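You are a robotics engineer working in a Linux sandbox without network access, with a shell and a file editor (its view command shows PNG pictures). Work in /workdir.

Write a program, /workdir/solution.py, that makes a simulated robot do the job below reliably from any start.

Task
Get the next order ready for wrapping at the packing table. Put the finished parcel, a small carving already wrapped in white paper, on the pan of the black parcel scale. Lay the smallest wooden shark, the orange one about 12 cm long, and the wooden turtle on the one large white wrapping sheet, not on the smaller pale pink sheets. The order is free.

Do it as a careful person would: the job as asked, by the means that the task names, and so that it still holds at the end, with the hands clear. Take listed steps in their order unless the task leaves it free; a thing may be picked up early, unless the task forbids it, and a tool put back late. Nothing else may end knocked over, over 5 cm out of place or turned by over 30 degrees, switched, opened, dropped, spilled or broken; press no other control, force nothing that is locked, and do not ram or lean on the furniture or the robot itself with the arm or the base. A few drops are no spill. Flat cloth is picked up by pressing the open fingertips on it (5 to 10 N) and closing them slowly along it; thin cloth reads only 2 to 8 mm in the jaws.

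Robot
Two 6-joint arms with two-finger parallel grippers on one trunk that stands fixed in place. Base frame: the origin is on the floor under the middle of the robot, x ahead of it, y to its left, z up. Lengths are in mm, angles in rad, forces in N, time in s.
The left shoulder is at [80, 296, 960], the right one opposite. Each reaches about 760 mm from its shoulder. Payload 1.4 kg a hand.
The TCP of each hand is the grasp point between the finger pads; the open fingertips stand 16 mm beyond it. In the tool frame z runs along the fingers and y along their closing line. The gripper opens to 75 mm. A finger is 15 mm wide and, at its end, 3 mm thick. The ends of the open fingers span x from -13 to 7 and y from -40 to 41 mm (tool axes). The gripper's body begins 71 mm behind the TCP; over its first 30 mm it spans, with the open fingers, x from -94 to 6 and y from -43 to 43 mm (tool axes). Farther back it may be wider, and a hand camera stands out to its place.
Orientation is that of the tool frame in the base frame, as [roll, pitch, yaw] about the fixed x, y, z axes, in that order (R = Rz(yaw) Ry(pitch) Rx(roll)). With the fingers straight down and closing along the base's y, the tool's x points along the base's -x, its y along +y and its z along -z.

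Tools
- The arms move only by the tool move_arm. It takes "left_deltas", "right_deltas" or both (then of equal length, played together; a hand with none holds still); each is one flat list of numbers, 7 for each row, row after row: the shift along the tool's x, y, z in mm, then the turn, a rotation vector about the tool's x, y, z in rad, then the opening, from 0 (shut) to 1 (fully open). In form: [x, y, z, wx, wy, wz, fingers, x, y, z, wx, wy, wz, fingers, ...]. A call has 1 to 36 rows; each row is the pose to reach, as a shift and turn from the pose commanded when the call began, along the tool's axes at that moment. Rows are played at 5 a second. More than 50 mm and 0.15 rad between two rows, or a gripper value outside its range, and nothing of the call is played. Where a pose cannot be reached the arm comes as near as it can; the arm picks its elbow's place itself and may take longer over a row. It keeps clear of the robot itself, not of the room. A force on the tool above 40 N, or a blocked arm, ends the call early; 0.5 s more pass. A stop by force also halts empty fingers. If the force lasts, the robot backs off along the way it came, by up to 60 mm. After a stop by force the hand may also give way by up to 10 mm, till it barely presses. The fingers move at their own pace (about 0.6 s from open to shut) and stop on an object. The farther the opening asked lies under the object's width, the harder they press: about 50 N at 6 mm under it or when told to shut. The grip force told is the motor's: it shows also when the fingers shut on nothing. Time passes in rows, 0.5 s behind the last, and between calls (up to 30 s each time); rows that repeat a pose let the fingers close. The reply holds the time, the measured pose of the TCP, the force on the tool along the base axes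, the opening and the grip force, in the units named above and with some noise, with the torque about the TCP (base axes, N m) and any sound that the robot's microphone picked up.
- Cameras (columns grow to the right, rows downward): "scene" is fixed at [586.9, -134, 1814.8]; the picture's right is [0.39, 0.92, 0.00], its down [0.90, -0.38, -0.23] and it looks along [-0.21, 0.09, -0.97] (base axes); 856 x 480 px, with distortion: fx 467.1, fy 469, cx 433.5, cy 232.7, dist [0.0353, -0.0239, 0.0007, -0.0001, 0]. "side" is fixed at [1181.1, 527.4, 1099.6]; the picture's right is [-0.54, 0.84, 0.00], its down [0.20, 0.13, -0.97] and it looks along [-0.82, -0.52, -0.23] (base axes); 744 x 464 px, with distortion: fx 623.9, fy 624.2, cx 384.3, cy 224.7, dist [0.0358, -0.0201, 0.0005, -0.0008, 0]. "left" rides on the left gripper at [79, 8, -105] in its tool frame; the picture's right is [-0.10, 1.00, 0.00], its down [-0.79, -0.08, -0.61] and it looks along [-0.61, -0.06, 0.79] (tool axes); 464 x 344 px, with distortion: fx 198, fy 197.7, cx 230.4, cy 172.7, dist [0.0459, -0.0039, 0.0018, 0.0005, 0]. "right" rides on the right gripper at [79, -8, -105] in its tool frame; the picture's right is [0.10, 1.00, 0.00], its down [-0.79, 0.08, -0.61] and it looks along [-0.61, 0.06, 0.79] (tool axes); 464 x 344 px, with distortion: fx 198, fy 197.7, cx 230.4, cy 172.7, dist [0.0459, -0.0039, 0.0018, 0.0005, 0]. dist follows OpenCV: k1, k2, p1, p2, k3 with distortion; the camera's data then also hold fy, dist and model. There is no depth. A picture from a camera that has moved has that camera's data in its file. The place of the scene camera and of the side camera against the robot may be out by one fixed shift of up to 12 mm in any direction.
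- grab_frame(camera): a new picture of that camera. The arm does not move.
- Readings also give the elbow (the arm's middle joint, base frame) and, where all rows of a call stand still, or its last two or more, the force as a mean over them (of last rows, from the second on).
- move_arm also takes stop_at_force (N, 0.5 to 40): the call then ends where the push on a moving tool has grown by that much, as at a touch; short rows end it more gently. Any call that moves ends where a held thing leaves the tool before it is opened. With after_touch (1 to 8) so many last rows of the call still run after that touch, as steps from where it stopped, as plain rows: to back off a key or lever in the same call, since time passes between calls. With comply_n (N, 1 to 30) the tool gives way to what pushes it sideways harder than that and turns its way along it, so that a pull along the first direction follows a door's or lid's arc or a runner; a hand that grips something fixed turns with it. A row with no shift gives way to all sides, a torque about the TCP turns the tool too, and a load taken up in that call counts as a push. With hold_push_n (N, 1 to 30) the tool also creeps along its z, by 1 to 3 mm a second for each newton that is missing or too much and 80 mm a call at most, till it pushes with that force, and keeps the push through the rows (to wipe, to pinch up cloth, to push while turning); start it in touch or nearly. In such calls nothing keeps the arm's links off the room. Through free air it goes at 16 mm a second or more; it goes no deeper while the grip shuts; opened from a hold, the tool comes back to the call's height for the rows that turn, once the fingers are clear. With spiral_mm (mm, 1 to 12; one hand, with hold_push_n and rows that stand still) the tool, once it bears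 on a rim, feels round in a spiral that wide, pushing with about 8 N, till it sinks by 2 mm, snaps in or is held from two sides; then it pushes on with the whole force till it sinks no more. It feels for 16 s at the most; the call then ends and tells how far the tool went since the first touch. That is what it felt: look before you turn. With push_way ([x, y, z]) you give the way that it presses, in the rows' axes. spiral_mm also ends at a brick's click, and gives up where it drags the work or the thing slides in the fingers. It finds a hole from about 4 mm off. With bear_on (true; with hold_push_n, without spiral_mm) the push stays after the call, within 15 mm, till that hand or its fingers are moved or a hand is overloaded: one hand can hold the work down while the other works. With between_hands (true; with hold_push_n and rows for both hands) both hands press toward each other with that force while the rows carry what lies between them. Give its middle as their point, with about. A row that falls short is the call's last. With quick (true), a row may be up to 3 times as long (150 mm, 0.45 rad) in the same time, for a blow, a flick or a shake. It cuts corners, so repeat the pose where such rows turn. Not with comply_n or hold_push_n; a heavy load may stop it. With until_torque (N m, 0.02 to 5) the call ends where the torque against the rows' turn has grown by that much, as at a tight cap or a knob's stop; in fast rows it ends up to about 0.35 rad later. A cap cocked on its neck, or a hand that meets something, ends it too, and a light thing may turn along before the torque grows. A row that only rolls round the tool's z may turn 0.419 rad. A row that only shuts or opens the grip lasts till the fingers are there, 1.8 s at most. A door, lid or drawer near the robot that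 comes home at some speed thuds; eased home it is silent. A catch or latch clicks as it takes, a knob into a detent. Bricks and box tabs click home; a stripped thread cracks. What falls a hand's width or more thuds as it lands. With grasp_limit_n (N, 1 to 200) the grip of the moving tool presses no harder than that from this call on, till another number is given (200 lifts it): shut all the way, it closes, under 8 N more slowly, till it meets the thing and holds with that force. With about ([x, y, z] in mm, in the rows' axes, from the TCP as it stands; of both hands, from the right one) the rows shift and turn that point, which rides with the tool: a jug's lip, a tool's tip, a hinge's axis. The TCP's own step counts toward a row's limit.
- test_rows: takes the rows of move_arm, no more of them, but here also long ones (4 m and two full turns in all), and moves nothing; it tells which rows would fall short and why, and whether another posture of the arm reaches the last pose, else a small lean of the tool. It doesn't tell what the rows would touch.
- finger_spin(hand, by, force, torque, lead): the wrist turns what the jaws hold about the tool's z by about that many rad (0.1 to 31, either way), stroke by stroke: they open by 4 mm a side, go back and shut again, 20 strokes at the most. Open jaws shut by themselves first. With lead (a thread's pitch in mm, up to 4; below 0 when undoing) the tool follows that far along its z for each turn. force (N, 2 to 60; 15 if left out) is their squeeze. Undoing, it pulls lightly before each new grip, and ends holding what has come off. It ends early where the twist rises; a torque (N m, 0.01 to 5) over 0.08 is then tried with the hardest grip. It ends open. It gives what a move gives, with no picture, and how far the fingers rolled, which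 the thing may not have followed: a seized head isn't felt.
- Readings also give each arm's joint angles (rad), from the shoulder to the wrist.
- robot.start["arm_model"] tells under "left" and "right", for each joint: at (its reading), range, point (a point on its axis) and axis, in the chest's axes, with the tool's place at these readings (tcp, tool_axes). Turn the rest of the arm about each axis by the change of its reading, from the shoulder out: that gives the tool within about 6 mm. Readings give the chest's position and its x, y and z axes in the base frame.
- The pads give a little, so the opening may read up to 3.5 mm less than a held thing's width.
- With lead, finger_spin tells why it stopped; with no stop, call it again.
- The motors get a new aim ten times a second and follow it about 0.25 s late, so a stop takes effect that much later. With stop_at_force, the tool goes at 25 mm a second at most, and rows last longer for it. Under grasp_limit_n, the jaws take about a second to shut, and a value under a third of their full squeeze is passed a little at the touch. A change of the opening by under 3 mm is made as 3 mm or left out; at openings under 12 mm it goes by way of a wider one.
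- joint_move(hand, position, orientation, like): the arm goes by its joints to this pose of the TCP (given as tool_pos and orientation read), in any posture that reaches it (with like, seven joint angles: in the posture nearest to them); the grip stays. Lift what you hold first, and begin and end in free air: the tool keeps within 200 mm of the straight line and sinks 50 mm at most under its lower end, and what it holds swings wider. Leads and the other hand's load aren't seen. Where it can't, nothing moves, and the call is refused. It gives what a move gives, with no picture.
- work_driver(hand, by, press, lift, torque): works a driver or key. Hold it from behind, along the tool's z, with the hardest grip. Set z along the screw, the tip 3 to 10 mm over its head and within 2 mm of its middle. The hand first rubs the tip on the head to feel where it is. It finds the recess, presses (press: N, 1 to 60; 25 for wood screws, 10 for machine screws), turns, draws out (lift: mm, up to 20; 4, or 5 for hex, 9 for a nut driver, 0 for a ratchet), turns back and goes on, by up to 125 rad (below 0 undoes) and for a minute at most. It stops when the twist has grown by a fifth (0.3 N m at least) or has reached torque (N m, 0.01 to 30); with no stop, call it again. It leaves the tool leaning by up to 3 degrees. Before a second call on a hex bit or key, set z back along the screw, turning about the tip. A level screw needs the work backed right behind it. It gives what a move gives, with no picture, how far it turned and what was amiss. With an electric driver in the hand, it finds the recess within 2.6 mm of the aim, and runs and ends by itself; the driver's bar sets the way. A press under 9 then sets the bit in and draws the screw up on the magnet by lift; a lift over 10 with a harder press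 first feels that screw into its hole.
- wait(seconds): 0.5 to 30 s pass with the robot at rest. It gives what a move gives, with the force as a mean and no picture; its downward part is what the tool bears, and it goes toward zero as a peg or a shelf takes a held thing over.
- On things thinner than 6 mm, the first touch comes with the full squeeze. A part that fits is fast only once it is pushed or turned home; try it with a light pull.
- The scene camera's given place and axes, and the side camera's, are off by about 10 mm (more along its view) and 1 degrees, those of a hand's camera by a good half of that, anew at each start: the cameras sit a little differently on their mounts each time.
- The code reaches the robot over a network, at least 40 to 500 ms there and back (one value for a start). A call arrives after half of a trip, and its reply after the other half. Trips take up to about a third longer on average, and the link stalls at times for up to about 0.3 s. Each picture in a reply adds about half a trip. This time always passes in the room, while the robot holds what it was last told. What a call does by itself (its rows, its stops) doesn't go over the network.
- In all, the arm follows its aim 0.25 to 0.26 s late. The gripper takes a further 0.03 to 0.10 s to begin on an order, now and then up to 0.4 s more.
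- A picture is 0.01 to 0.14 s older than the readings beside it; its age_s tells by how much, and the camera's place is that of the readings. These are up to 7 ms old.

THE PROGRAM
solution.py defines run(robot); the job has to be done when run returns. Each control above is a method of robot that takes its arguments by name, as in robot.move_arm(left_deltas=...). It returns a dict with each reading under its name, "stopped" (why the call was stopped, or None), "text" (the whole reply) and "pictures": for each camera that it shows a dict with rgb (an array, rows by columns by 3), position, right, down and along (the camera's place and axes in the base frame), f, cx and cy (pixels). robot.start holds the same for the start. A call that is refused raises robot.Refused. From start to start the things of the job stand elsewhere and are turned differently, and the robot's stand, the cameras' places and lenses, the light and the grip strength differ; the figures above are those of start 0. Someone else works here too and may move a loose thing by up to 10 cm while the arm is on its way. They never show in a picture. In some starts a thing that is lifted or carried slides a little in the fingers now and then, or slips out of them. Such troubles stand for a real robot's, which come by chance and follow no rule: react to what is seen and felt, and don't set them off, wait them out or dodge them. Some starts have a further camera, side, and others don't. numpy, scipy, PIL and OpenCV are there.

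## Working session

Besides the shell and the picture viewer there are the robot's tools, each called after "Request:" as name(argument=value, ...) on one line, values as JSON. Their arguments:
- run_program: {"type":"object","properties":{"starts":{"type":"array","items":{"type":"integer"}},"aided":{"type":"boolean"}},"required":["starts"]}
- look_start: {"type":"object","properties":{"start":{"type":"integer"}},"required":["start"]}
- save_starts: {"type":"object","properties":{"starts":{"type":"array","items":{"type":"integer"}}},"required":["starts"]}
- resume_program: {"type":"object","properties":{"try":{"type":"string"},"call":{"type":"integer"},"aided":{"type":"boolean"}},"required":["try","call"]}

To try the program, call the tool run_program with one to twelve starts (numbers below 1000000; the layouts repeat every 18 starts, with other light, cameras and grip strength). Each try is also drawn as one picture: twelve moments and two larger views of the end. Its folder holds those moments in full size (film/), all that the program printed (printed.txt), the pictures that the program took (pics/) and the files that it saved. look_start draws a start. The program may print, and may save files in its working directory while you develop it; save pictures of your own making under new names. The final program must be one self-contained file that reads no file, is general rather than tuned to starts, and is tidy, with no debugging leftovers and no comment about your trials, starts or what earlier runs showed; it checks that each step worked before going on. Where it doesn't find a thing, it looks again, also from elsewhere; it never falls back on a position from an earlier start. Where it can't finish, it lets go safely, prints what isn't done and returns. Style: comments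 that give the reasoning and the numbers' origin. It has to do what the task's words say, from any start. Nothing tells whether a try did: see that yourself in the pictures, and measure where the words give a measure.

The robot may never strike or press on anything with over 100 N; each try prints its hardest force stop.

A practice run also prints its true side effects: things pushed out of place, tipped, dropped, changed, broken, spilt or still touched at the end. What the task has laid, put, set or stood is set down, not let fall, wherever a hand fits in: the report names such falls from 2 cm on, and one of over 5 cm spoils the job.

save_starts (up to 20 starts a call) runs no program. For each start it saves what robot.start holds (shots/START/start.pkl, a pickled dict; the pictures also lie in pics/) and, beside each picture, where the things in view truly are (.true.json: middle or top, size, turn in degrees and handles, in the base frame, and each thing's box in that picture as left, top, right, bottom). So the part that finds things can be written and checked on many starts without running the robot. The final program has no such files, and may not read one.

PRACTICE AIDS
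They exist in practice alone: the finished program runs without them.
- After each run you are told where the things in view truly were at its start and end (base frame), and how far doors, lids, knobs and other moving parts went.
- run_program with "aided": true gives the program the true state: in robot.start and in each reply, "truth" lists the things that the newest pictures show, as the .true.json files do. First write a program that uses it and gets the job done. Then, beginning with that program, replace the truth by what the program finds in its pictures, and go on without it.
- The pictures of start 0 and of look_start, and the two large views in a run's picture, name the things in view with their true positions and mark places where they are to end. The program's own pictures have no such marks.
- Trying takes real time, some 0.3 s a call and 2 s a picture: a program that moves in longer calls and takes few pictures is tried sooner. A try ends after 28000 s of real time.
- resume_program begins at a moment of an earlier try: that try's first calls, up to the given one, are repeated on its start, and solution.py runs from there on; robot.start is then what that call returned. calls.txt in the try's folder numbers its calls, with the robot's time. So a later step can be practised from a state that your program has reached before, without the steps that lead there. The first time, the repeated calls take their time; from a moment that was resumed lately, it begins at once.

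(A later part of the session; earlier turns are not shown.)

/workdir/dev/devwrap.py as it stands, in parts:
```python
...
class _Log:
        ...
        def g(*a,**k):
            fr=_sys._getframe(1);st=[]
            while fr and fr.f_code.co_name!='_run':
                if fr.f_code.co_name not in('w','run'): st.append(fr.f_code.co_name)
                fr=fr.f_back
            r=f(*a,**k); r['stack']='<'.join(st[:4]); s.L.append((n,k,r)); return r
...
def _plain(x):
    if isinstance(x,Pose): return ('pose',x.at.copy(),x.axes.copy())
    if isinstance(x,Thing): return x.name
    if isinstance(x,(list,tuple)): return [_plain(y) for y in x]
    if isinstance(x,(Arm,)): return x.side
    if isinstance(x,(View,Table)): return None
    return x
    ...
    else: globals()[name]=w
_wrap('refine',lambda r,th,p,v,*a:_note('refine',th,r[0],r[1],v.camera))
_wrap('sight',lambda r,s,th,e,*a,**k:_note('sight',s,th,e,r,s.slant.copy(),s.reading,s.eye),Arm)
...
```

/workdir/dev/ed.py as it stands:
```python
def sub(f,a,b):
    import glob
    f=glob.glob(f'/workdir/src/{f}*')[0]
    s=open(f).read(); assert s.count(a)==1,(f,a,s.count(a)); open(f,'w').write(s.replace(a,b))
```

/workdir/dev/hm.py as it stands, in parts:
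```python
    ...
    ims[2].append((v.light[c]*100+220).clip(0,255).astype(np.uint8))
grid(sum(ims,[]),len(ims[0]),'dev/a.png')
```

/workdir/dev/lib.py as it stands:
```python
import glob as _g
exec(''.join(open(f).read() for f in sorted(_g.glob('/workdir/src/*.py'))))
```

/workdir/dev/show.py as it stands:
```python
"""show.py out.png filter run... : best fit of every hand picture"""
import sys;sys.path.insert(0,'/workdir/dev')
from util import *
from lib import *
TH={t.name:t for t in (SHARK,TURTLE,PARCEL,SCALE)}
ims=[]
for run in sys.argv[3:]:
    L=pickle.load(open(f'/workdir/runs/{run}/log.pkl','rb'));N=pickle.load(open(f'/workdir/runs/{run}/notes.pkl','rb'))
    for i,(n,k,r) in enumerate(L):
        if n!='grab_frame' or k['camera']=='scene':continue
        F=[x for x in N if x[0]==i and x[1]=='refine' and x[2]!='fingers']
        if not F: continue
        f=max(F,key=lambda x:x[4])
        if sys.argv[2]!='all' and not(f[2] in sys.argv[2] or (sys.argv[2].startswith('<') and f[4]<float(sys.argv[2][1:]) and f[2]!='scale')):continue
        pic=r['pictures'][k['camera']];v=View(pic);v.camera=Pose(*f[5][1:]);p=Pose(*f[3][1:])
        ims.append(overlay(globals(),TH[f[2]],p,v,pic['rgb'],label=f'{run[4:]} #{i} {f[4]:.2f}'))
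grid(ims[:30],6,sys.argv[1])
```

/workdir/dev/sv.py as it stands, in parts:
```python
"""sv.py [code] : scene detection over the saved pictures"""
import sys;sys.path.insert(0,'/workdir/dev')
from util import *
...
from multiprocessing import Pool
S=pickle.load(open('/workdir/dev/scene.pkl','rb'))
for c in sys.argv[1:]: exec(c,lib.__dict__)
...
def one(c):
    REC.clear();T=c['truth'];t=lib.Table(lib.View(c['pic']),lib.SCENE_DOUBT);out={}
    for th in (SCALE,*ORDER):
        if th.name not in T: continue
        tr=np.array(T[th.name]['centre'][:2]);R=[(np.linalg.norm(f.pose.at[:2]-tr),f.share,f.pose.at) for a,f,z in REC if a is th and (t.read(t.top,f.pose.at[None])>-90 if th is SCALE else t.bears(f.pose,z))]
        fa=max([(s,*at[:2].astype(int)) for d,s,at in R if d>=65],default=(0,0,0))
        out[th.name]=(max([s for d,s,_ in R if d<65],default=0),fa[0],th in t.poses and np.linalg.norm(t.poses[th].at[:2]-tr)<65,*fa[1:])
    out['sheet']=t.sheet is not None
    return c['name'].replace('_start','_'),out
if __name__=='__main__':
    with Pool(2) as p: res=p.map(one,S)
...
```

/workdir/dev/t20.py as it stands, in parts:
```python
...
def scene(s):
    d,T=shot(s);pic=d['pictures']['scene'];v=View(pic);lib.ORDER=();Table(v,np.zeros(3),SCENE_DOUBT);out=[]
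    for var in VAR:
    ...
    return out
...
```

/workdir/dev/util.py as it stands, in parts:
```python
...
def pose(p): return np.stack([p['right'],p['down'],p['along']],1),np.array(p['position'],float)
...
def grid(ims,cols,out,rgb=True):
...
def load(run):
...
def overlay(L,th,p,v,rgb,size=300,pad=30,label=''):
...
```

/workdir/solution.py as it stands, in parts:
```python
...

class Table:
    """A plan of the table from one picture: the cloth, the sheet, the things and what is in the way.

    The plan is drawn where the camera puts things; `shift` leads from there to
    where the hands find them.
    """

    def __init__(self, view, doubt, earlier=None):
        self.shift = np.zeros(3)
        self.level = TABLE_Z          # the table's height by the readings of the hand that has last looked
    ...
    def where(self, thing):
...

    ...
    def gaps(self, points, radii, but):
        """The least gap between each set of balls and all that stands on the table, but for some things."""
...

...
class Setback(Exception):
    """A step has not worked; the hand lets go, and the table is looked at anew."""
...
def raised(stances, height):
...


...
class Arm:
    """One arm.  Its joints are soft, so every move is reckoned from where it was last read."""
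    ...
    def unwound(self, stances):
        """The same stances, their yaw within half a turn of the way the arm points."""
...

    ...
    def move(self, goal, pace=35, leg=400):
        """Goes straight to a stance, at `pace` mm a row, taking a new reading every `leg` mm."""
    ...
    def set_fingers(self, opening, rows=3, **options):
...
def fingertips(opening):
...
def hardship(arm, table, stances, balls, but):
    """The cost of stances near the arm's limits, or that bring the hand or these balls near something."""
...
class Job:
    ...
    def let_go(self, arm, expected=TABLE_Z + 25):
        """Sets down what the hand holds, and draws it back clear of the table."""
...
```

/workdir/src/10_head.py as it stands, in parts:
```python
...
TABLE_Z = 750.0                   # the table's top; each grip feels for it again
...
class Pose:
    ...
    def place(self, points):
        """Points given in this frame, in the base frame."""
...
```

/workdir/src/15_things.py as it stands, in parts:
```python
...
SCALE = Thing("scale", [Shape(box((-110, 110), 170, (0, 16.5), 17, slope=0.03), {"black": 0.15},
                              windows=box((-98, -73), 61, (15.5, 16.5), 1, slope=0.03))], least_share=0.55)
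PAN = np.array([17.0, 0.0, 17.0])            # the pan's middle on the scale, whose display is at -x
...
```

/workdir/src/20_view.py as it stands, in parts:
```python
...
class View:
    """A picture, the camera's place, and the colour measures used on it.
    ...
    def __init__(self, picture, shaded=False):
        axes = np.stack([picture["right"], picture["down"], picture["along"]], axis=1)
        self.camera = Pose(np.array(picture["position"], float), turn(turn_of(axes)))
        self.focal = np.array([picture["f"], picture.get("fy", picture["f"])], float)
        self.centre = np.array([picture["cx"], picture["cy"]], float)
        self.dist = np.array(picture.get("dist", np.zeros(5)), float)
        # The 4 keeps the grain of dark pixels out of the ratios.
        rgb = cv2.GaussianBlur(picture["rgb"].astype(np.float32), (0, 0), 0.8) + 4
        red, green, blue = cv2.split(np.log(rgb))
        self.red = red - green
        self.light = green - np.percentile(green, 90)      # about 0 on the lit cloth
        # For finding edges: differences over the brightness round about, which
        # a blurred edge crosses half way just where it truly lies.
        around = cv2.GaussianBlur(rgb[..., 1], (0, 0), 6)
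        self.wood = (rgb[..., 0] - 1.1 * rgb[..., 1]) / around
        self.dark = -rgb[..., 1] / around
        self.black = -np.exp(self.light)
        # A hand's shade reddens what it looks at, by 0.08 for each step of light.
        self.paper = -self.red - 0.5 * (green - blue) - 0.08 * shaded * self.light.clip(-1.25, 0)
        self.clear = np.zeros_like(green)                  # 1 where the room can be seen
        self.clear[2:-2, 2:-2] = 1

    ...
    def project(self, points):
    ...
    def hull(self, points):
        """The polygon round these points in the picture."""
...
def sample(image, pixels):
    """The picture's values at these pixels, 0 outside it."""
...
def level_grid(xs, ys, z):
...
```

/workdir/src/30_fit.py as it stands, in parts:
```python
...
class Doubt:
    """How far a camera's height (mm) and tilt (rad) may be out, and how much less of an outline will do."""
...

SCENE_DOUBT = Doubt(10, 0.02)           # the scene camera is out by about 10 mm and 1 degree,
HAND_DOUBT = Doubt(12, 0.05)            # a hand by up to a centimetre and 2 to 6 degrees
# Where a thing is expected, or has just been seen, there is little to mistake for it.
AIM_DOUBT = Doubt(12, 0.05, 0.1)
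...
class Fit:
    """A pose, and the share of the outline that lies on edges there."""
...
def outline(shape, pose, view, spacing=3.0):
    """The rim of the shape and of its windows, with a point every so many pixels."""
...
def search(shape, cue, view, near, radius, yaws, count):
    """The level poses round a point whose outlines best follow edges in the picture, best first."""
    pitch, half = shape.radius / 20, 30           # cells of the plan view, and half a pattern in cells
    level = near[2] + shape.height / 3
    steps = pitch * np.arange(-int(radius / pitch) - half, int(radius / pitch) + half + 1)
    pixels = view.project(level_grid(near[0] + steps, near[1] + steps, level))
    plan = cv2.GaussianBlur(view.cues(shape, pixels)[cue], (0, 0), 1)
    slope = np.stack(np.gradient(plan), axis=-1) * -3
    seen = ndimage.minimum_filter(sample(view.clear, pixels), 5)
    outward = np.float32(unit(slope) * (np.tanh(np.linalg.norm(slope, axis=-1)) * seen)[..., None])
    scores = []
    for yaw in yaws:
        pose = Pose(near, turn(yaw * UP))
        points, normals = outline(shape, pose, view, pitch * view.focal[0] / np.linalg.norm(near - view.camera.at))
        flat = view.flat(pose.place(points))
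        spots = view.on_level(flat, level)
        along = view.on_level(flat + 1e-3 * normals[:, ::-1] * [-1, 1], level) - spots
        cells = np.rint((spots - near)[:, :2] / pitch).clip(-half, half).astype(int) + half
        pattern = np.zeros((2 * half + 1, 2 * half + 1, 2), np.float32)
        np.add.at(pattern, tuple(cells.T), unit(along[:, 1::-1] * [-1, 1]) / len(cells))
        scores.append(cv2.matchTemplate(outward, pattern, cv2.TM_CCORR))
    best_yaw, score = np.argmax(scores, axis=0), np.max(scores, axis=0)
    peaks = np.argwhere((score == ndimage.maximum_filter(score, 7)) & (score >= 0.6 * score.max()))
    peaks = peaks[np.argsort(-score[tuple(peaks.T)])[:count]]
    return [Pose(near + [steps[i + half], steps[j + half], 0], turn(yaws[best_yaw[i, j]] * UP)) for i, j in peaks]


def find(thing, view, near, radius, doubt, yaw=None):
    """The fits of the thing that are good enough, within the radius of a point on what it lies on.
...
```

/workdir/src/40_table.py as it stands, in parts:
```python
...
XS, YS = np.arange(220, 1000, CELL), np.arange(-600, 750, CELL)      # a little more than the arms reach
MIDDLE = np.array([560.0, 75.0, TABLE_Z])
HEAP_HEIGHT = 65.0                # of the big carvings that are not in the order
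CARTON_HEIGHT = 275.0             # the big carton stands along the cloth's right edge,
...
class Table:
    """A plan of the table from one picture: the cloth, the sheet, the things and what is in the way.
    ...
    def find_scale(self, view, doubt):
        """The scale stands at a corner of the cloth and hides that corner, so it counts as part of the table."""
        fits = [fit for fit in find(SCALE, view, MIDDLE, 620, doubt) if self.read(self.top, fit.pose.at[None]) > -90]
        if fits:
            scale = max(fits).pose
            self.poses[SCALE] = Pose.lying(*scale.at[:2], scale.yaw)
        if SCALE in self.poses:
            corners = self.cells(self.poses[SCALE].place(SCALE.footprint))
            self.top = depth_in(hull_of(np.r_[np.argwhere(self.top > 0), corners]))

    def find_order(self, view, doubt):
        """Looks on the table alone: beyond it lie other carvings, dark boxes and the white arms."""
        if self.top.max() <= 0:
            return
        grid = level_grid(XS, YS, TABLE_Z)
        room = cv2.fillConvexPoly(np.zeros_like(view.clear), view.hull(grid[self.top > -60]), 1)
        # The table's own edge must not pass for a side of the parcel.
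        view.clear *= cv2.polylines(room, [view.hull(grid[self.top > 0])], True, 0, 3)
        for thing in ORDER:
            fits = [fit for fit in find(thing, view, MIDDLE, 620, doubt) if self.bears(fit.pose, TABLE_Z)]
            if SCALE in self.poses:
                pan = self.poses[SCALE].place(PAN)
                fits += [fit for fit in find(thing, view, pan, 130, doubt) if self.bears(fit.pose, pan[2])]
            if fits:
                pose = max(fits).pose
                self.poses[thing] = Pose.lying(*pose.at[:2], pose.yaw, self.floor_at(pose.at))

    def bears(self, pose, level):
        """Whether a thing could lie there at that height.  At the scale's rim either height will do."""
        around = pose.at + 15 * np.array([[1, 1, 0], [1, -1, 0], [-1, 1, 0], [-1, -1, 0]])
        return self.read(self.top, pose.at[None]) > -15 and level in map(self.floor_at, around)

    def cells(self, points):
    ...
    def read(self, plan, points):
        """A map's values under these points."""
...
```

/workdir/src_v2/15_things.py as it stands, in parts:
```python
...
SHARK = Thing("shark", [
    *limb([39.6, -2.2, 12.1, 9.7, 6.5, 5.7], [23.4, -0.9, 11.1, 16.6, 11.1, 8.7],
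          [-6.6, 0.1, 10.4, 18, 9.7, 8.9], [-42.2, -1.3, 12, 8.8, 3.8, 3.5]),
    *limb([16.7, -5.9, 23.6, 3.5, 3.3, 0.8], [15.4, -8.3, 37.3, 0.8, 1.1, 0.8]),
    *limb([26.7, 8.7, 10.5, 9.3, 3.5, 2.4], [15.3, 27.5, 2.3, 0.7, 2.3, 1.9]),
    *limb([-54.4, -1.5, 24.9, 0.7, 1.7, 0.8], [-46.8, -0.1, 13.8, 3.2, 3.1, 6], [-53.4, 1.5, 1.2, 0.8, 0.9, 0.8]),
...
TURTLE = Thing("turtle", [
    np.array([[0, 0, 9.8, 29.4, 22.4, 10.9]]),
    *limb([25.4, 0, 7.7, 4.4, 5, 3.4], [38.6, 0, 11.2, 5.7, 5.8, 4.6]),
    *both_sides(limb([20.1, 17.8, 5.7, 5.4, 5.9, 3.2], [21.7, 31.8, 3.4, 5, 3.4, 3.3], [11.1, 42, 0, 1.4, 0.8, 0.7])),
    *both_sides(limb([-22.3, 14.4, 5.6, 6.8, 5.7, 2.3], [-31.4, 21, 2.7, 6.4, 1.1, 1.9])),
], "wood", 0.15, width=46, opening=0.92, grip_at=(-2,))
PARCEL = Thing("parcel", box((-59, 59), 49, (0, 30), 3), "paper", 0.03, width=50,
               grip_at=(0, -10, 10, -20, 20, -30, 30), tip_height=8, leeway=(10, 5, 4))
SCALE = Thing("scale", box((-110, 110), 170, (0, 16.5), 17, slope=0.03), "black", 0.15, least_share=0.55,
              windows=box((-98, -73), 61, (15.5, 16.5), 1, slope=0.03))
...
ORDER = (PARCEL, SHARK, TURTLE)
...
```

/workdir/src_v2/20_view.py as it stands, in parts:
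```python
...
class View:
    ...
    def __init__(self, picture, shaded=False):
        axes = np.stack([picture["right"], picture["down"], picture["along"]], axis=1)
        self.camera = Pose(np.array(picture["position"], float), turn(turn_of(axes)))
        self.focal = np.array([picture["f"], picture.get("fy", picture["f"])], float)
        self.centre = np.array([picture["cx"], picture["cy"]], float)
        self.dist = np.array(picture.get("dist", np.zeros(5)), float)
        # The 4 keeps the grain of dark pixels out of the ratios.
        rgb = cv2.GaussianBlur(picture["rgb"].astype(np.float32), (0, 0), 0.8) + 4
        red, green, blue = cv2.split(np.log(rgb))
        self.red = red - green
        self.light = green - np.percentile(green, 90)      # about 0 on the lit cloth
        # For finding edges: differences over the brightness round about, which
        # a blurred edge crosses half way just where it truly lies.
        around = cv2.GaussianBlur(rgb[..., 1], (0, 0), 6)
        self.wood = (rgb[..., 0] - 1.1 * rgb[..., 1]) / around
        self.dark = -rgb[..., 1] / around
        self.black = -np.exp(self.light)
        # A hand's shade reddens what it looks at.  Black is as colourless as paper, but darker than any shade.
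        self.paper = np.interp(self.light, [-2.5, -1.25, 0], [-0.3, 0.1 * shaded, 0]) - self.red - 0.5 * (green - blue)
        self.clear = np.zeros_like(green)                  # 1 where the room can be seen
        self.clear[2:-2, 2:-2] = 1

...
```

```bash
cd /workdir && python - <<'EOF'
import sys;sys.path.insert(0,'dev')
from ed import sub
sub('30','''    steps = pitch * np.arange(-int(radius / pitch) - half, int(radius / pitch) + half + 1)
    pixels = view.project(level_grid(near[0] + steps, near[1] + steps, level))
''','''    dx, dy = (pitch * np.arange(-cells, cells + 1) for cells in (radius / pitch * np.ones(2)).astype(int) + half)
    pixels = view.project(level_grid(near[0] + dx, near[1] + dy, level))
''')
sub('30','[steps[i + half], steps[j + half], 0]','[dx[i + half], dy[j + half], 0]')
sub('40','''MIDDLE = np.array([560.0, 75.0, TABLE_Z])
''','''MIDDLE, EXTENT = np.array([570.0, 90.0, TABLE_Z]), np.array([330, 590])      # of where things are looked for
''')
s=open('src/40_table.py').read().replace('MIDDLE, 620','MIDDLE, EXTENT');open('src/40_table.py','w').write(s)
EOF
export OMP_NUM_THREADS=1 OPENBLAS_NUM_THREADS=1; (time python dev/sv.py) > dev/sv.out 2>&1 &
sleep 560; cat dev/sv.out
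```

```text
scale found 58 of 58 true low s25:0.55 s51:0.56 s57:0.57 s7:0.60 s56:0.60 
    false high s54:0.70@262,-280 s23:0.64@263,-245 s42:0.60@254,339 s49:0.57@254,317 s20:0.55@222,0
scale found 87 of 88 true low 007_7#126:0.52 008_4#42:0.60 007_7#5:0.60 008_7#5:0.60 008_7#75:0.60 
    false high 007_0#101:0.56@263,226 008_0#58:0.54@263,226 007_2#89:0.54@252,-291 007_2#54:0.54@253,-290 007_0#55:0.54@263,226
parcel found 58 of 58 true low s46:0.87 s2:0.88 s27:0.88 s56:0.88 s10:0.90 
    false high s43:0.85@357,471 s39:0.85@409,497 s26:0.85@366,510 s50:0.85@319,398 s32:0.84@329,365
parcel found 87 of 88 true low 007_7#126:0.00 009_10#42:0.88 007_2#5:0.89 009_10#89:0.90 009_10#134:0.90 
    false high 008_1#115:0.90@469,-310 008_6#81:0.88@499,-253 008_6#43:0.88@498,-251 008_1#150:0.86@469,-310 007_9#73:0.84@512,-274
shark found 53 of 58 true low s30:0.00 s38:0.00 s37:0.00 s33:0.56 s50:0.71 
    false high s5:0.74@720,427 s55:0.72@665,374 s50:0.72@900,-158 s37:0.72@545,301 s27:0.71@692,390
shark found 88 of 88 true low 009_14#137:0.83 009_14#64:0.85 009_14#103:0.85 009_10#89:0.88 009_10#42:0.88 
    false high 009_5#80:0.75@720,426 009_14#64:0.74@347,313 007_7#126:0.72@562,317 008_7#114:0.71@563,318 008_7#5:0.70@563,318
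turtle found 55 of 58 true low s30:0.00 s38:0.00 s37:0.00 s0:0.83 s26:0.84 
    false high s0:0.60@688,397 s21:0.59@685,391 s9:0.58@608,339 s43:0.56@571,287 s48:0.55@635,385
turtle found 88 of 88 true low 009_5#136:0.85 009_14#5:0.85 009_14#44:0.86 009_14#64:0.86 009_5#80:0.89 
    false high 007_0#26:0.62@687,397 007_0#121:0.61@688,398 008_0#72:0.61@687,397 007_0#87:0.60@687,398 008_0#111:0.60@688,398
no sheet ['s2', 's6', 's12', 's15', 's20', 's28', 's34', 's38', 's42', 's46', 's48', 's51', 's52', 's55']

real	8m53.787s
user	16m55.997s
sys	0m4.778s
```

```bash
cd /workdir && cat > dev/sf.py <<'EOF'
"""sf.py thing name... : best distinct fits in saved scene pictures"""
import sys;sys.path.insert(0,'/workdir/dev')
from util import *
import lib
from lib import *
from multiprocessing import Pool
S={c['name'].replace('_start','_'):c for c in pickle.load(open('/workdir/dev/scene.pkl','rb'))}
TH={t.name:t for t in (SHARK,TURTLE,PARCEL,SCALE)}
th=TH[sys.argv[1]];lib.ORDER=(th,) if th is not SCALE else ()
REC=[];f0=lib.find
def rec(t,v,near,r,d,*a):
    o=f0(t,v,near,r,Doubt(d.height,d.tilt,1),*a);REC.extend((t,f,near[2]) for f in o);return [f for f in o if f.share>t.least_share-d.lenience]
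lib.find=rec
def one(n):
    c=S[n];REC.clear();v=View(c['pic']);t=lib.Table(v,SCENE_DOUBT);o=[]
    for a,f,z in sorted(REC,key=lambda x:-x[1].share):
        if a is th and (th is SCALE or t.bears(f.pose,z)) and all(np.linalg.norm(f.pose.at[:2]-q.pose.at[:2])>30 for q in o): o.append(f)
    im=c['pic']['rgb'].copy();im[v.clear==0]=im[v.clear==0]*.6+[0,0,60]
    o=(o+o)[:2]
    return [overlay(globals(),th.shapes[0],f.pose,v,im.astype(np.uint8),pad=70,label=f'{n} {f.share:.2f} in{t.read(t.top,f.pose.at[None])[0]:.0f}') for f in o]
if __name__=='__main__':
    with Pool(2) as p: R=p.map(one,sys.argv[2:])
    grid([r[0] for r in R]+[r[1] for r in R],len(R),'dev/a.png')
EOF
export OMP_NUM_THREADS=1 OPENBLAS_NUM_THREADS=1; python dev/sf.py parcel '007_7#126' '008_1#115' '008_6#43' s43 s39 s50
```

```text
(no output)
```

View /workdir/dev/a.png

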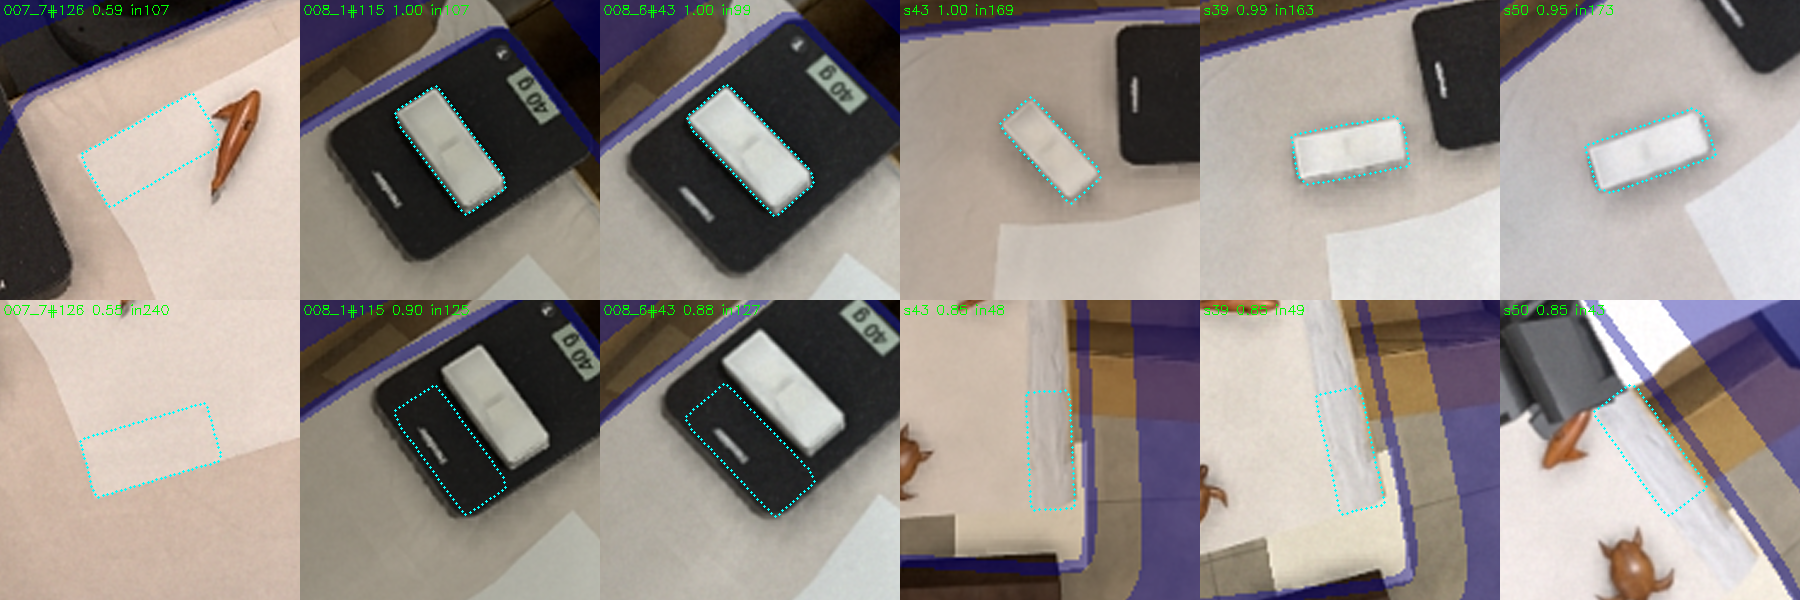

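```bash
cd /workdir && export OMP_NUM_THREADS=1 OPENBLAS_NUM_THREADS=1; for k in -1.25 -1.5; do python dev/hv.py parcel "
V0=View.__init__
def V1(s,*a,**k):
    V0(s,*a,**k); s.paper=(s.paper+0.3*np.minimum(s.light-($k),0)).astype(np.float32)
View.__init__=V1" | grep -v shift; done; python dev/hv.py scale; python - <<'EOF'
import sys;sys.path.insert(0,'dev')
from util import *
S={c['name']:c for c in pickle.load(open('/workdir/dev/scene.pkl','rb'))}
c=S['007_start7#126'];print(c['truth']['parcel'],c['truth']['scale'])
grid([c['pic']['rgb'],S['s43']['pic']['rgb']],2,'dev/a.png')
EOF
```

```text
aim 50 mean 0.798 (was 0.818) low 07_2#11:0.00(0.66) 07_2#14:0.00(0.70) 07_2#17:0.00(0.59) 09_10#96:0.68(0.60) 08_1#11:0.70(0.69) 09_11#14:0.70(0.70) 09_10#17:0.72(0.58) 08_1#82:0.73(0.72) 09_10#140:0.73(0.62)
   false 07_2#11:0.71/0.00 07_2#14:0.70/0.00 07_2#95:0.68/0.77 09_10#140:0.66/0.73 09_10#15:0.65/0.81 09_10#96:0.64/0.68
tracking 42 mean 0.709 (was 0.712) low 07_0#97:0.00(0.29) 07_0#155:0.00(0.24) 07_7#122:0.00(0.42) 09_16#20:0.46(0.46) 08_0#18:0.51(0.47) 07_0#136:0.53(0.55) 07_0#117:0.60(0.65) 08_0#85:0.63(0.59) 07_0#112:0.65(0.72)
   false 08_7#18:0.61/0.67 07_7#122:0.37/0.00 07_0#97:0.28/0.00 08_0#15:0.21/0.88 07_0#15:0.00/0.82 07_0#18:0.00/0.68
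aim 50 mean 0.796 (was 0.818) low 07_2#11:0.00(0.66) 07_2#14:0.00(0.70) 07_2#17:0.00(0.59) 09_10#96:0.67(0.60) 09_11#14:0.69(0.70) 08_1#11:0.70(0.69) 09_10#140:0.72(0.62) 09_10#17:0.72(0.58) 08_1#82:0.73(0.72)
   false 07_2#11:0.69/0.00 07_7#118:0.66/0.99 09_10#140:0.66/0.72 09_10#15:0.66/0.81 07_2#14:0.66/0.00 09_10#142:0.65/0.75
tracking 42 mean 0.713 (was 0.712) low 07_0#97:0.00(0.29) 07_0#155:0.00(0.24) 07_7#122:0.00(0.42) 08_0#18:0.52(0.47) 07_0#136:0.54(0.55) 07_0#112:0.56(0.72) 07_0#117:0.59(0.65) 08_0#85:0.63(0.59) 07_0#18:0.66(0.77)
   false 08_7#18:0.60/0.68 07_7#122:0.48/0.00 07_0#97:0.23/0.00 08_0#15:0.19/0.87 07_0#15:0.00/0.82 07_0#18:0.00/0.66
aim 28 mean 0.821 (was 0.823) low 08_6#8:0.68(0.68) 09_16#11:0.74(0.74) 09_11#118:0.75(0.75) 09_10#11:0.76(0.76) 07_2#8:0.76(0.77) 09_10#137:0.76(0.76) 07_0#8:0.77(0.79) 08_4#7:0.78(0.78) 07_2#92:0.79(0.79)
   false 08_1#79:0.53/0.90 07_9#7:0.52/0.87 08_6#8:0.47/0.68 09_16#11:0.45/0.74 09_11#118:0.41/0.75 09_10#137:0.41/0.76
   shift 09_11#118:[ 2  0 -5] 07_0#8:[0 0 1] 07_2#8:[0 0 1] 07_2#92:[0 0 1] 07_9#7:[0 0 0]
{'name': 'carving wrapped in paper', 'centre': [411.0, -356.0, 781.0], 'size': [120.0, 50.0, 32.0], 'yaw': 149.0, 'tilt': 2, 'foot_top_z': [764.0, 799.0]} {'name': 'parcel scale', 'centre': [430.0, -300.0, 757.0], 'size': [170.0, 220.0, 18.0], 'yaw': -90.0, 'tilt': 2, 'foot_top_z': [745.0, 769.0]}
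```

View /workdir/dev/a.png

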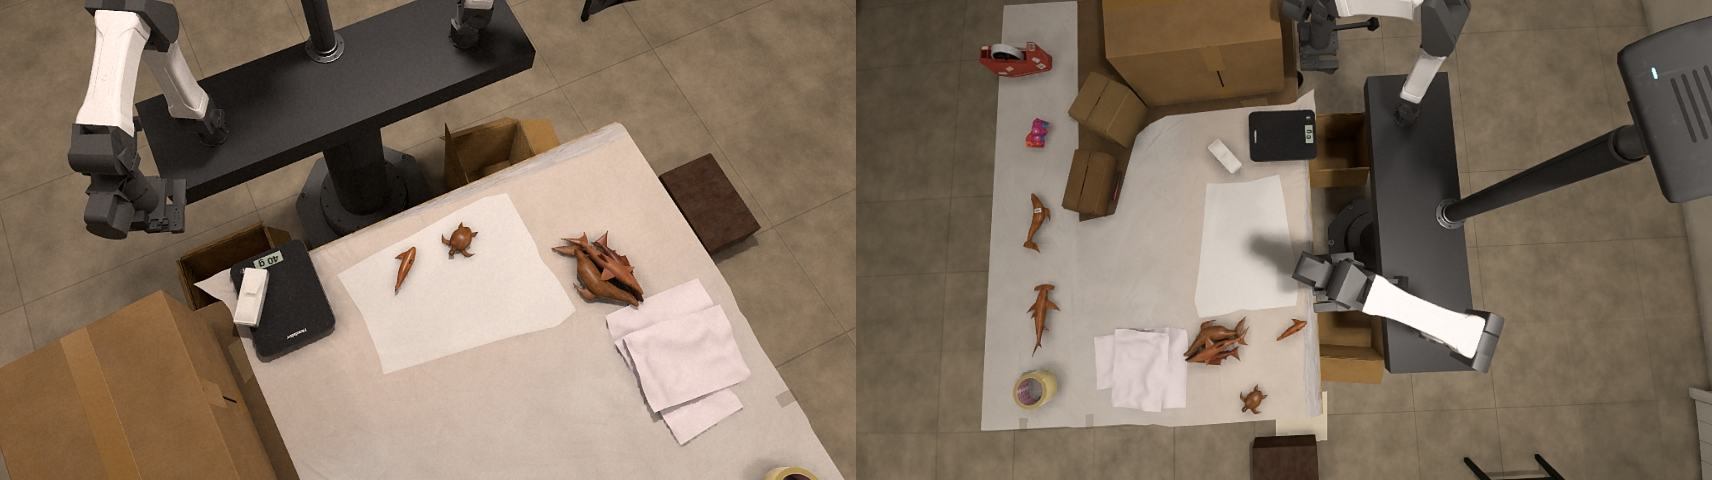

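```bash
cd /workdir && python - <<'EOF'
import sys;sys.path.insert(0,'dev')
from ed import sub
sub('20','''        # A hand's shade reddens what it looks at, by 0.08 for each step of light.
        self.paper = -self.red - 0.5 * (green - blue) - 0.08 * shaded * self.light.clip(-1.25, 0)
''','''        # A hand's shade reddens what it looks at.  Black is as colourless as paper, but darker than any shade.
        self.paper = np.interp(self.light, [-2.5, -1.25, 0], [-0.3, 0.1 * shaded, 0]) - self.red - 0.5 * (green - blue)
''')
sub('40','fit.pose.at[None]) > -90]','fit.pose.at[None]) > -65]')
s=open('dev/sv.py').read().replace("for th in (SCALE,*ORDER):","for th in (SCALE,*lib.ORDER):")
open('dev/sv.py','w').write(s)
EOF
export OMP_NUM_THREADS=1 OPENBLAS_NUM_THREADS=1; for c in 0.03 0.055; do python dev/sv.py "ORDER=(PARCEL,);PARCEL.shapes[0].cues['paper']=$c" | grep -v sheet; done
```

```text
scale found 58 of 58 true low s25:0.55 s51:0.56 s57:0.57 s7:0.60 s56:0.60 
    false high s54:0.70@262,-280 s23:0.64@263,-245 s42:0.60@254,339 s49:0.57@254,317 s20:0.55@222,0
scale found 87 of 88 true low 007_7#126:0.52 008_4#42:0.60 007_7#5:0.60 008_7#5:0.60 008_7#75:0.60 
    false high 007_0#101:0.56@263,226 008_0#58:0.54@263,226 007_2#89:0.54@252,-291 007_2#54:0.54@253,-290 007_0#55:0.54@263,226
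parcel found 58 of 58 true low s46:0.87 s2:0.88 s27:0.88 s56:0.88 s10:0.90 
    false high s32:0.86@329,365 s43:0.85@357,471 s39:0.85@409,497 s26:0.85@366,510 s50:0.85@319,398
parcel found 87 of 88 true low 007_7#126:0.00 009_10#42:0.88 007_2#5:0.89 009_10#89:0.90 009_10#134:0.90 
    false high 009_5#136:0.86@340,9 009_17#80:0.84@382,502 007_9#42:0.82@382,433 007_9#73:0.81@383,433 009_17#116:0.81@381,502
scale found 58 of 58 true low s25:0.55 s51:0.56 s57:0.57 s7:0.60 s56:0.60 
    false high s54:0.70@262,-280 s23:0.64@263,-245 s42:0.60@254,339 s49:0.57@254,317 s20:0.55@222,0
scale found 87 of 88 true low 007_7#126:0.52 008_4#42:0.60 007_7#5:0.60 008_7#5:0.60 008_7#75:0.60 
    false high 007_0#101:0.56@263,226 008_0#58:0.54@263,226 007_2#89:0.54@252,-291 007_2#54:0.54@253,-290 007_0#55:0.54@263,226
parcel found 49 of 58 true low s9:0.00 s45:0.00 s56:0.62 s57:0.67 s47:0.69 
    false high s39:0.79@344,-42 s27:0.77@311,76 s54:0.75@320,-73 s26:0.75@309,-265 s43:0.74@307,-90
parcel found 86 of 88 true low 007_7#126:0.00 009_12#5:0.70 007_2#89:0.72 009_11#5:0.72 008_6#5:0.72 
    false high 009_5#136:0.79@340,9 007_7#112:0.75@351,-298 007_7#44:0.74@351,-298 009_17#137:0.74@382,501 007_7#78:0.74@350,-298
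```

```bash
cd /workdir && python - <<'EOF'
import sys;sys.path.insert(0,'dev')
from ed import sub
sub('30','''SCENE_DOUBT = Doubt(10, 0.02)           # the scene camera is out by about 10 mm and 1 degree,
HAND_DOUBT = Doubt(12, 0.05)            # a hand by up to a centimetre and 2 to 6 degrees
''','''# The scene camera is out by about 10 mm and 1 degree, and its coarse picture flatters an outline.
SCENE_DOUBT = Doubt(10, 0.02, -0.08)
HAND_DOUBT = Doubt(12, 0.05)            # a hand is out by up to a centimetre and 2 to 6 degrees
''')
sub('15','least_share=0.55)','least_share=0.52)')
sub('40','''        fits = [fit for fit in find(SCALE, view, MIDDLE, EXTENT, doubt) if self.read(self.top, fit.pose.at[None]) > -65]
''','''        fits = [fit for fit in find(SCALE, view, MIDDLE, EXTENT, Doubt(doubt.height, doubt.tilt))
                if self.inside(fit.pose.at) > -65]
''')
sub('40','''        grid = level_grid(XS, YS, TABLE_Z)
        room = cv2.fillConvexPoly(np.zeros_like(view.clear), view.hull(grid[self.top > -60]), 1)
        # The table's own edge must not pass for a side of the parcel.
        view.clear *= cv2.polylines(room, [view.hull(grid[self.top > 0])], True, 0, 3)
''','''        room = view.hull(level_grid(XS, YS, TABLE_Z)[self.top > -60])
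        view.clear *= cv2.fillConvexPoly(np.zeros_like(view.clear), room, 1)
''')
sub('40','''            if SCALE in self.poses:
                pan =''','''            if thing is PARCEL:   # the bare strip along the table's near edge looks like it, but for its ends
                fits = [fit for fit in fits if fit.share > 0.93 or self.inside(fit.pose.at - [75, 0, 0]) > 0]
            if SCALE in self.poses:
                pan =''')
sub('40','''        return self.read(self.top, pose.at[None]) > -15 and level in map(self.floor_at, around)
''','''        return self.inside(pose.at) > -15 and level in map(self.floor_at, around)

    def inside(self, point):
        """How far inside the table's edge a point lies."""
        return self.read(self.top, point[None])[0]
''')
s=open('dev/sv.py').read().replace("(t.read(t.top,f.pose.at[None])>-90 if th is SCALE else t.bears(f.pose,z))","(t.inside(f.pose.at)>-65 if th is SCALE else t.bears(f.pose,z) and (th is not PARCEL or z>750 or f.share>.93 or t.inside(f.pose.at-[75,0,0])>0))")
open('dev/sv.py','w').write(s)
EOF
export OMP_NUM_THREADS=1 OPENBLAS_NUM_THREADS=1; python dev/sv.py "ORDER=(PARCEL,)" | grep -v sheet
```

```text
scale found 58 of 58 true low s25:0.55 s51:0.56 s57:0.57 s7:0.60 s56:0.60 
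    false high s54:0.70@262,-280 s23:0.64@263,-245 s42:0.54@259,-13 s29:0.54@305,-266 s2:0.54@253,-290
scale found 87 of 88 true low 007_7#126:0.52 008_4#42:0.60 007_7#5:0.60 008_7#5:0.60 008_7#75:0.60 
    false high 007_2#89:0.54@252,-291 007_2#54:0.54@253,-290 008_6#81:0.53@298,-258 008_6#115:0.53@298,-258 008_6#43:0.53@298,-257
parcel found 58 of 58 true low s10:0.87 s28:0.88 s2:0.88 s56:0.89 s47:0.91 
    false high s26:0.90@323,-252 s42:0.86@337,-267 s28:0.86@284,-247 s54:0.86@345,-253 s22:0.85@286,-292
parcel found 87 of 88 true low 007_7#126:0.00 009_10#89:0.89 007_2#5:0.89 009_10#5:0.89 008_4#4:0.90 
    false high 009_5#80:0.89@361,-206 009_13#135:0.87@368,-276 009_5#136:0.85@359,-208 007_9#42:0.84@384,524 007_9#105:0.84@384,523
```

```bash
cd /workdir && export OMP_NUM_THREADS=1 OPENBLAS_NUM_THREADS=1; sed -i 's/t.bears(f.pose,z))/t.bears(f.pose,z) and (th is not PARCEL or z>750 or f.share>.93 or t.inside(f.pose.at-[75,0,0])>0))/' dev/sf.py; python dev/sf.py parcel s26 s28 s54 '009_5#80' '009_13#135' '007_9#42'
```

```text
(no output)
```

View /workdir/dev/a.png

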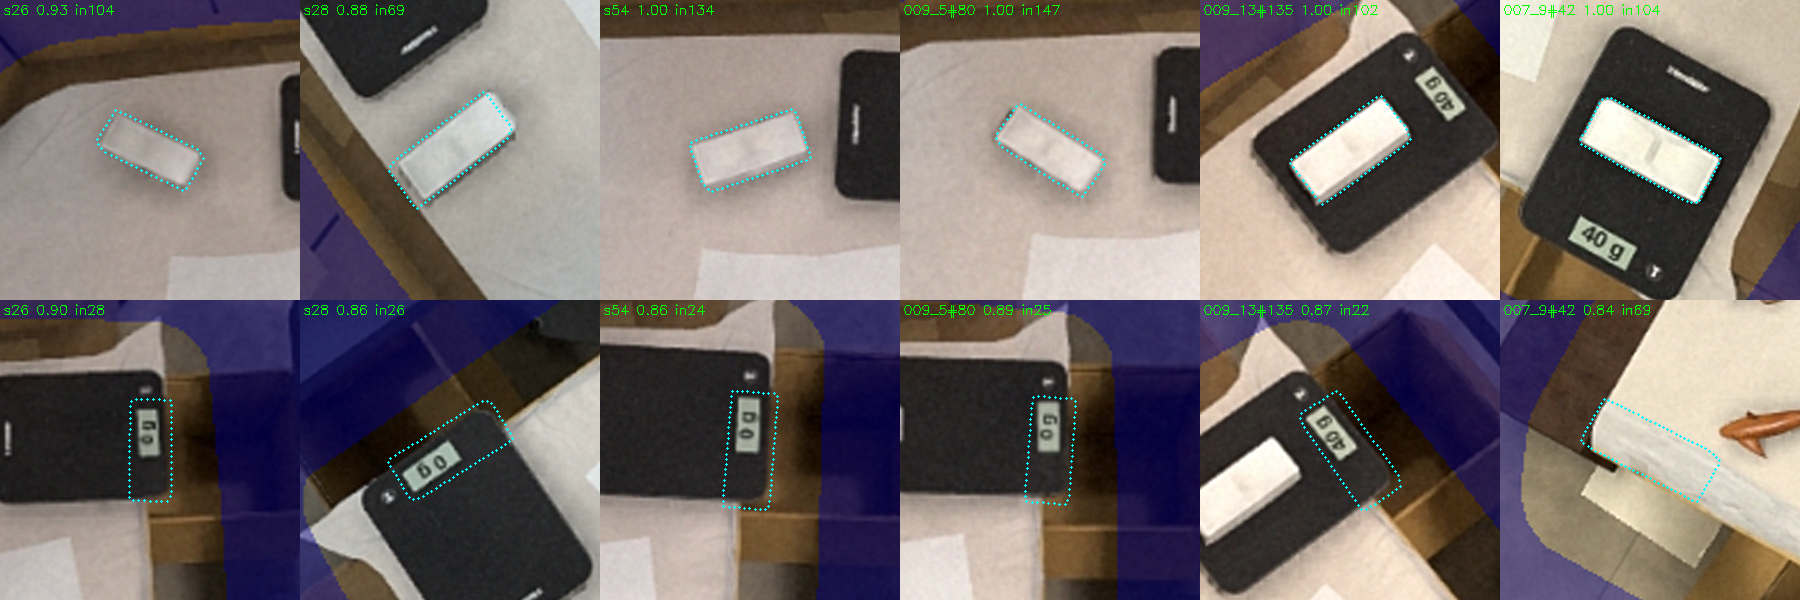

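```bash
cd /workdir && cat > dev/t21.py <<'EOF'
import sys;sys.path.insert(0,'/workdir/dev')
from util import *
import lib
from lib import *
from multiprocessing import Pool
S=pickle.load(open('/workdir/dev/scene.pkl','rb'))
lib.ORDER=(PARCEL,)
REC=[];f0=lib.find
def rec(t,v,near,r,d,*a):
    o=f0(t,v,near,r,Doubt(d.height,d.tilt,1),*a);REC.extend((t,f,near[2]) for f in o);return [f for f in o if f.share>t.least_share-d.lenience]
lib.find=rec
def one(c):
    REC.clear();v=View(c['pic']);t=lib.Table(v,SCENE_DOUBT);o=[];out=[]
    for a,f,z in sorted(REC,key=lambda x:-x[1].share):
        if a is PARCEL and f.share>.68 and t.bears(f.pose,z) and all(np.linalg.norm(f.pose.at[:2]-q.pose.at[:2])>30 for q in o):
            o.append(f)
            top=sample(v.light,v.project(f.pose.place(level_grid(np.linspace(-50,50,11),np.linspace(-18,18,5),30))))
            ring=sample(v.light,v.project(f.pose.at+level_grid(np.linspace(-110,110,15),np.linspace(-110,110,15),0)))
            out.append((c['name'],np.linalg.norm(f.pose.at[:2]-c['truth']['parcel']['centre'][:2])<65 and len(o)==1,f.share,*f.pose.at[:2],np.percentile(top,20),np.median(top),np.median(top)-np.percentile(ring,75)))
    return out
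if __name__=='__main__':
    with Pool(2) as p: R=sum(p.map(one,S),[])
    pickle.dump(R,open('/tmp/R.pkl','wb'))
    T=np.array([r[2:] for r in R if r[1]]);F=np.array([r[2:] for r in R if not r[1]])
    print(len(T),len(F));print(np.percentile(T,[0,3,10,50,100],axis=0))
    G=F[F[:,3]>-.5];print(len(G));print(G[np.argsort(-G[:,0])][:30])
EOF
export OMP_NUM_THREADS=1 OPENBLAS_NUM_THREADS=1; python dev/t21.py
```

```text
145 415
[[   0.87  348.15 -366.88   -0.18   -0.11    0.02]
 [   0.89  390.3  -364.97   -0.14   -0.08    0.06]
 [   0.93  400.48 -330.77   -0.1    -0.04    0.08]
 [   0.99  590.93 -287.17   -0.02    0.02    0.12]
 [   1.    710.75 -196.66    0.08    0.1     0.32]]
176
[[  0.88 403.41 566.5   -0.05   0.01  -0.05]
 [  0.87 323.99 521.7   -0.25  -0.12  -0.11]
 [  0.87 323.71 522.56  -0.12  -0.06  -0.06]
 [  0.87 323.82 522.28  -0.24  -0.11  -0.11]
 [  0.86 302.06 495.16  -0.06   0.01  -0.02]
 [  0.86 329.06 365.25  -0.19  -0.04  -0.04]
 [  0.86 318.74 388.83  -0.13  -0.07  -0.04]
 [  0.86 318.58 388.85  -0.1   -0.04  -0.05]
 [  0.86 361.12 514.64  -0.06   0.01  -0.02]
 [  0.86 376.56 532.4   -0.06  -0.    -0.02]
 [  0.86 324.   521.7   -0.2   -0.05  -0.08]
 [  0.85 365.08 495.09  -0.1   -0.05  -0.02]
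 [  0.85 311.65 529.63  -0.04  -0.    -0.  ]
 [  0.84 345.84 493.12  -0.08  -0.02  -0.06]
 [  0.84 366.22 511.84   0.03   0.06  -0.02]
 [  0.84 384.65 524.08  -0.06  -0.02  -0.03]
 [  0.84 383.35 523.14  -0.08  -0.01  -0.02]
 [  0.84 365.12 495.41  -0.11  -0.05  -0.06]
 [  0.84 384.99 524.72  -0.06  -0.03  -0.03]
 [  0.84 331.87 479.59  -0.06   0.01  -0.  ]
 [  0.84 344.85 475.51  -0.08   0.    -0.02]
 [  0.84 384.78 523.32  -0.06  -0.03  -0.05]
 [  0.84 384.74 522.91  -0.07  -0.03  -0.05]
 [  0.84 382.06 502.12  -0.06  -0.    -0.04]
 [  0.84 384.66 523.1   -0.06  -0.02  -0.03]
 [  0.84 329.98 484.1   -0.11  -0.02  -0.03]
 [  0.83 318.19 389.95  -0.14  -0.06  -0.06]
 [  0.83 384.61 427.68  -0.09  -0.04  -0.07]
 [  0.82 394.12 498.29  -0.05   0.    -0.02]
 [  0.82 333.31 487.57  -0.12  -0.06  -0.05]]
```

```bash
cd /workdir && python - <<'EOF'
import sys;sys.path.insert(0,'dev')
from ed import sub
sub('40','''            if thing is PARCEL:   # the bare strip along the table's near edge looks like it, but for its ends
                fits = [fit for fit in fits if fit.share > 0.93 or self.inside(fit.pose.at - [75, 0, 0]) > 0]
''','')
sub('40','''            if fits:
                pose = max(fits).pose
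''','''            if thing is PARCEL:
                fits = [Fit(fit.share - dullness(view, fit.pose), fit.pose) for fit in fits]
            if fits and max(fits).share > thing.least_share - doubt.lenience:
                pose = max(fits).pose
''')
sub('40','''class Table:
''','''def dullness(view, pose):
    """How much it speaks against a parcel there that its top is no brighter than the cloth round it.

    The outline alone also suits the grey strip along the table's edge and the end of the scale.
    """
    steps = np.linspace(-1, 1, 15)
    top = sample(view.light, view.project(pose.place(level_grid(50 * steps, 18 * steps, PARCEL.height))))
    around = sample(view.light, view.project(pose.at + level_grid(110 * steps, 110 * steps, 0)))
    return np.interp(np.median(top) - np.percentile(around, 75), [-1, -0.5, -0.02, 0.05], [1, 0.15, 0.15, 0])


class Table:
''')
EOF
cat > dev/stress.py <<'EOF'


# ---- development: lets go of each thing once, somewhere on its way or near its start
_DONE=set();_RNG=[None];_JOB=[None]
_init0=Job.__init__
def _init(s,robot):
    _init0(s,robot);_JOB[0]=s;_RNG[0]=np.random.default_rng(int(abs(robot.start['left_tool_pos'][0]*10))+int(robot.start['pictures']['scene']['rgb'].sum()%1000))
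Job.__init__=_init
_carry0=Job.carry;_move0=Arm.move;_PLAN=[None]
def _carry(s,arm,thing,grip):
    R=_RNG[0];_PLAN[0]=None
    if thing not in _DONE and thing.name in STRESS:
        _DONE.add(thing)
        if R.random()<STRESS[thing.name]:
            t=s.table;p=t.where(thing)
            for _ in range(200):
                a=R.uniform(0,2*np.pi) if thing is not PARCEL or R.random()<.4 else R.uniform(1,2.1);d=R.uniform(50,100)*np.array([np.cos(a),np.sin(a),0]);g=arm.stance+np.r_[d,R.uniform(-.4,.4),0,0]
                pts=p.place(thing.footprint)+d
                if t.gaps(pts,0,[thing])>8 and t.read(t.top,pts).min()>0 and hardship(arm,t,g[None],fingertips(.7),(thing,))[0]<100: break
            else: return _carry0(s,arm,thing,grip)
            arm.move(raised(arm.stance,25),pace=10);arm.move(raised(g,25),pace=15);arm.move(raised(g,10),pace=10);s.let_go(arm,g[2])
            raise Setback(f'TEST shifted by {d[:2].round()}')
        _PLAN[0]=[R.integers(2),R.uniform(.15,1)]
    return _carry0(s,arm,thing,grip)
Job.carry=_carry
def _move(s,goal,pace=35,leg=400):
    P=_PLAN[0]
    if P and leg==75:
        if P[0]==0:
            _PLAN[0]=None;st=s.stance;_move0(s,st+(s.unwound(goal)-st)*P[1],pace,leg)
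            w=s.width;s.held=None;s.set_fingers(min(1,(w+14)/75));raise Setback('TEST let go')
        P[0]-=1
    return _move0(s,goal,pace,leg)
Arm.move=_move
EOF
cat > build.sh <<'EOF'
#!/bin/bash
cd /workdir
if [ "$1" = dev ]; then cat src/*.py dev/devwrap.py > solution.py
elif [ "$1" = stress ]; then (cat src/*.py; echo "STRESS=$2"; cat dev/stress.py dev/devwrap.py) > solution.py
else cat src/*.py > solution.py; fi
python -c "import ast;ast.parse(open('/workdir/solution.py').read())" && wc -l solution.py
EOF
sed -i "s/_note('refine',th,r\[0\],r\[1\],v.camera)/_note('refine',th,r.pose,r.share,v.camera)/; s/    if isinstance(x,Thing): return x.name/    if isinstance(x,Thing): return x.name\n    if isinstance(x,Shape): return next((t.name for t in (SCALE,*ORDER) if x in t.shapes),'fingers')/" dev/devwrap.py
sed -i "s/overlay(globals(),TH\[f\[2\]\],/overlay(globals(),TH[f[2]].shapes[0],/" dev/show.py
./build.sh dev
```

```text
1143 solution.py
```

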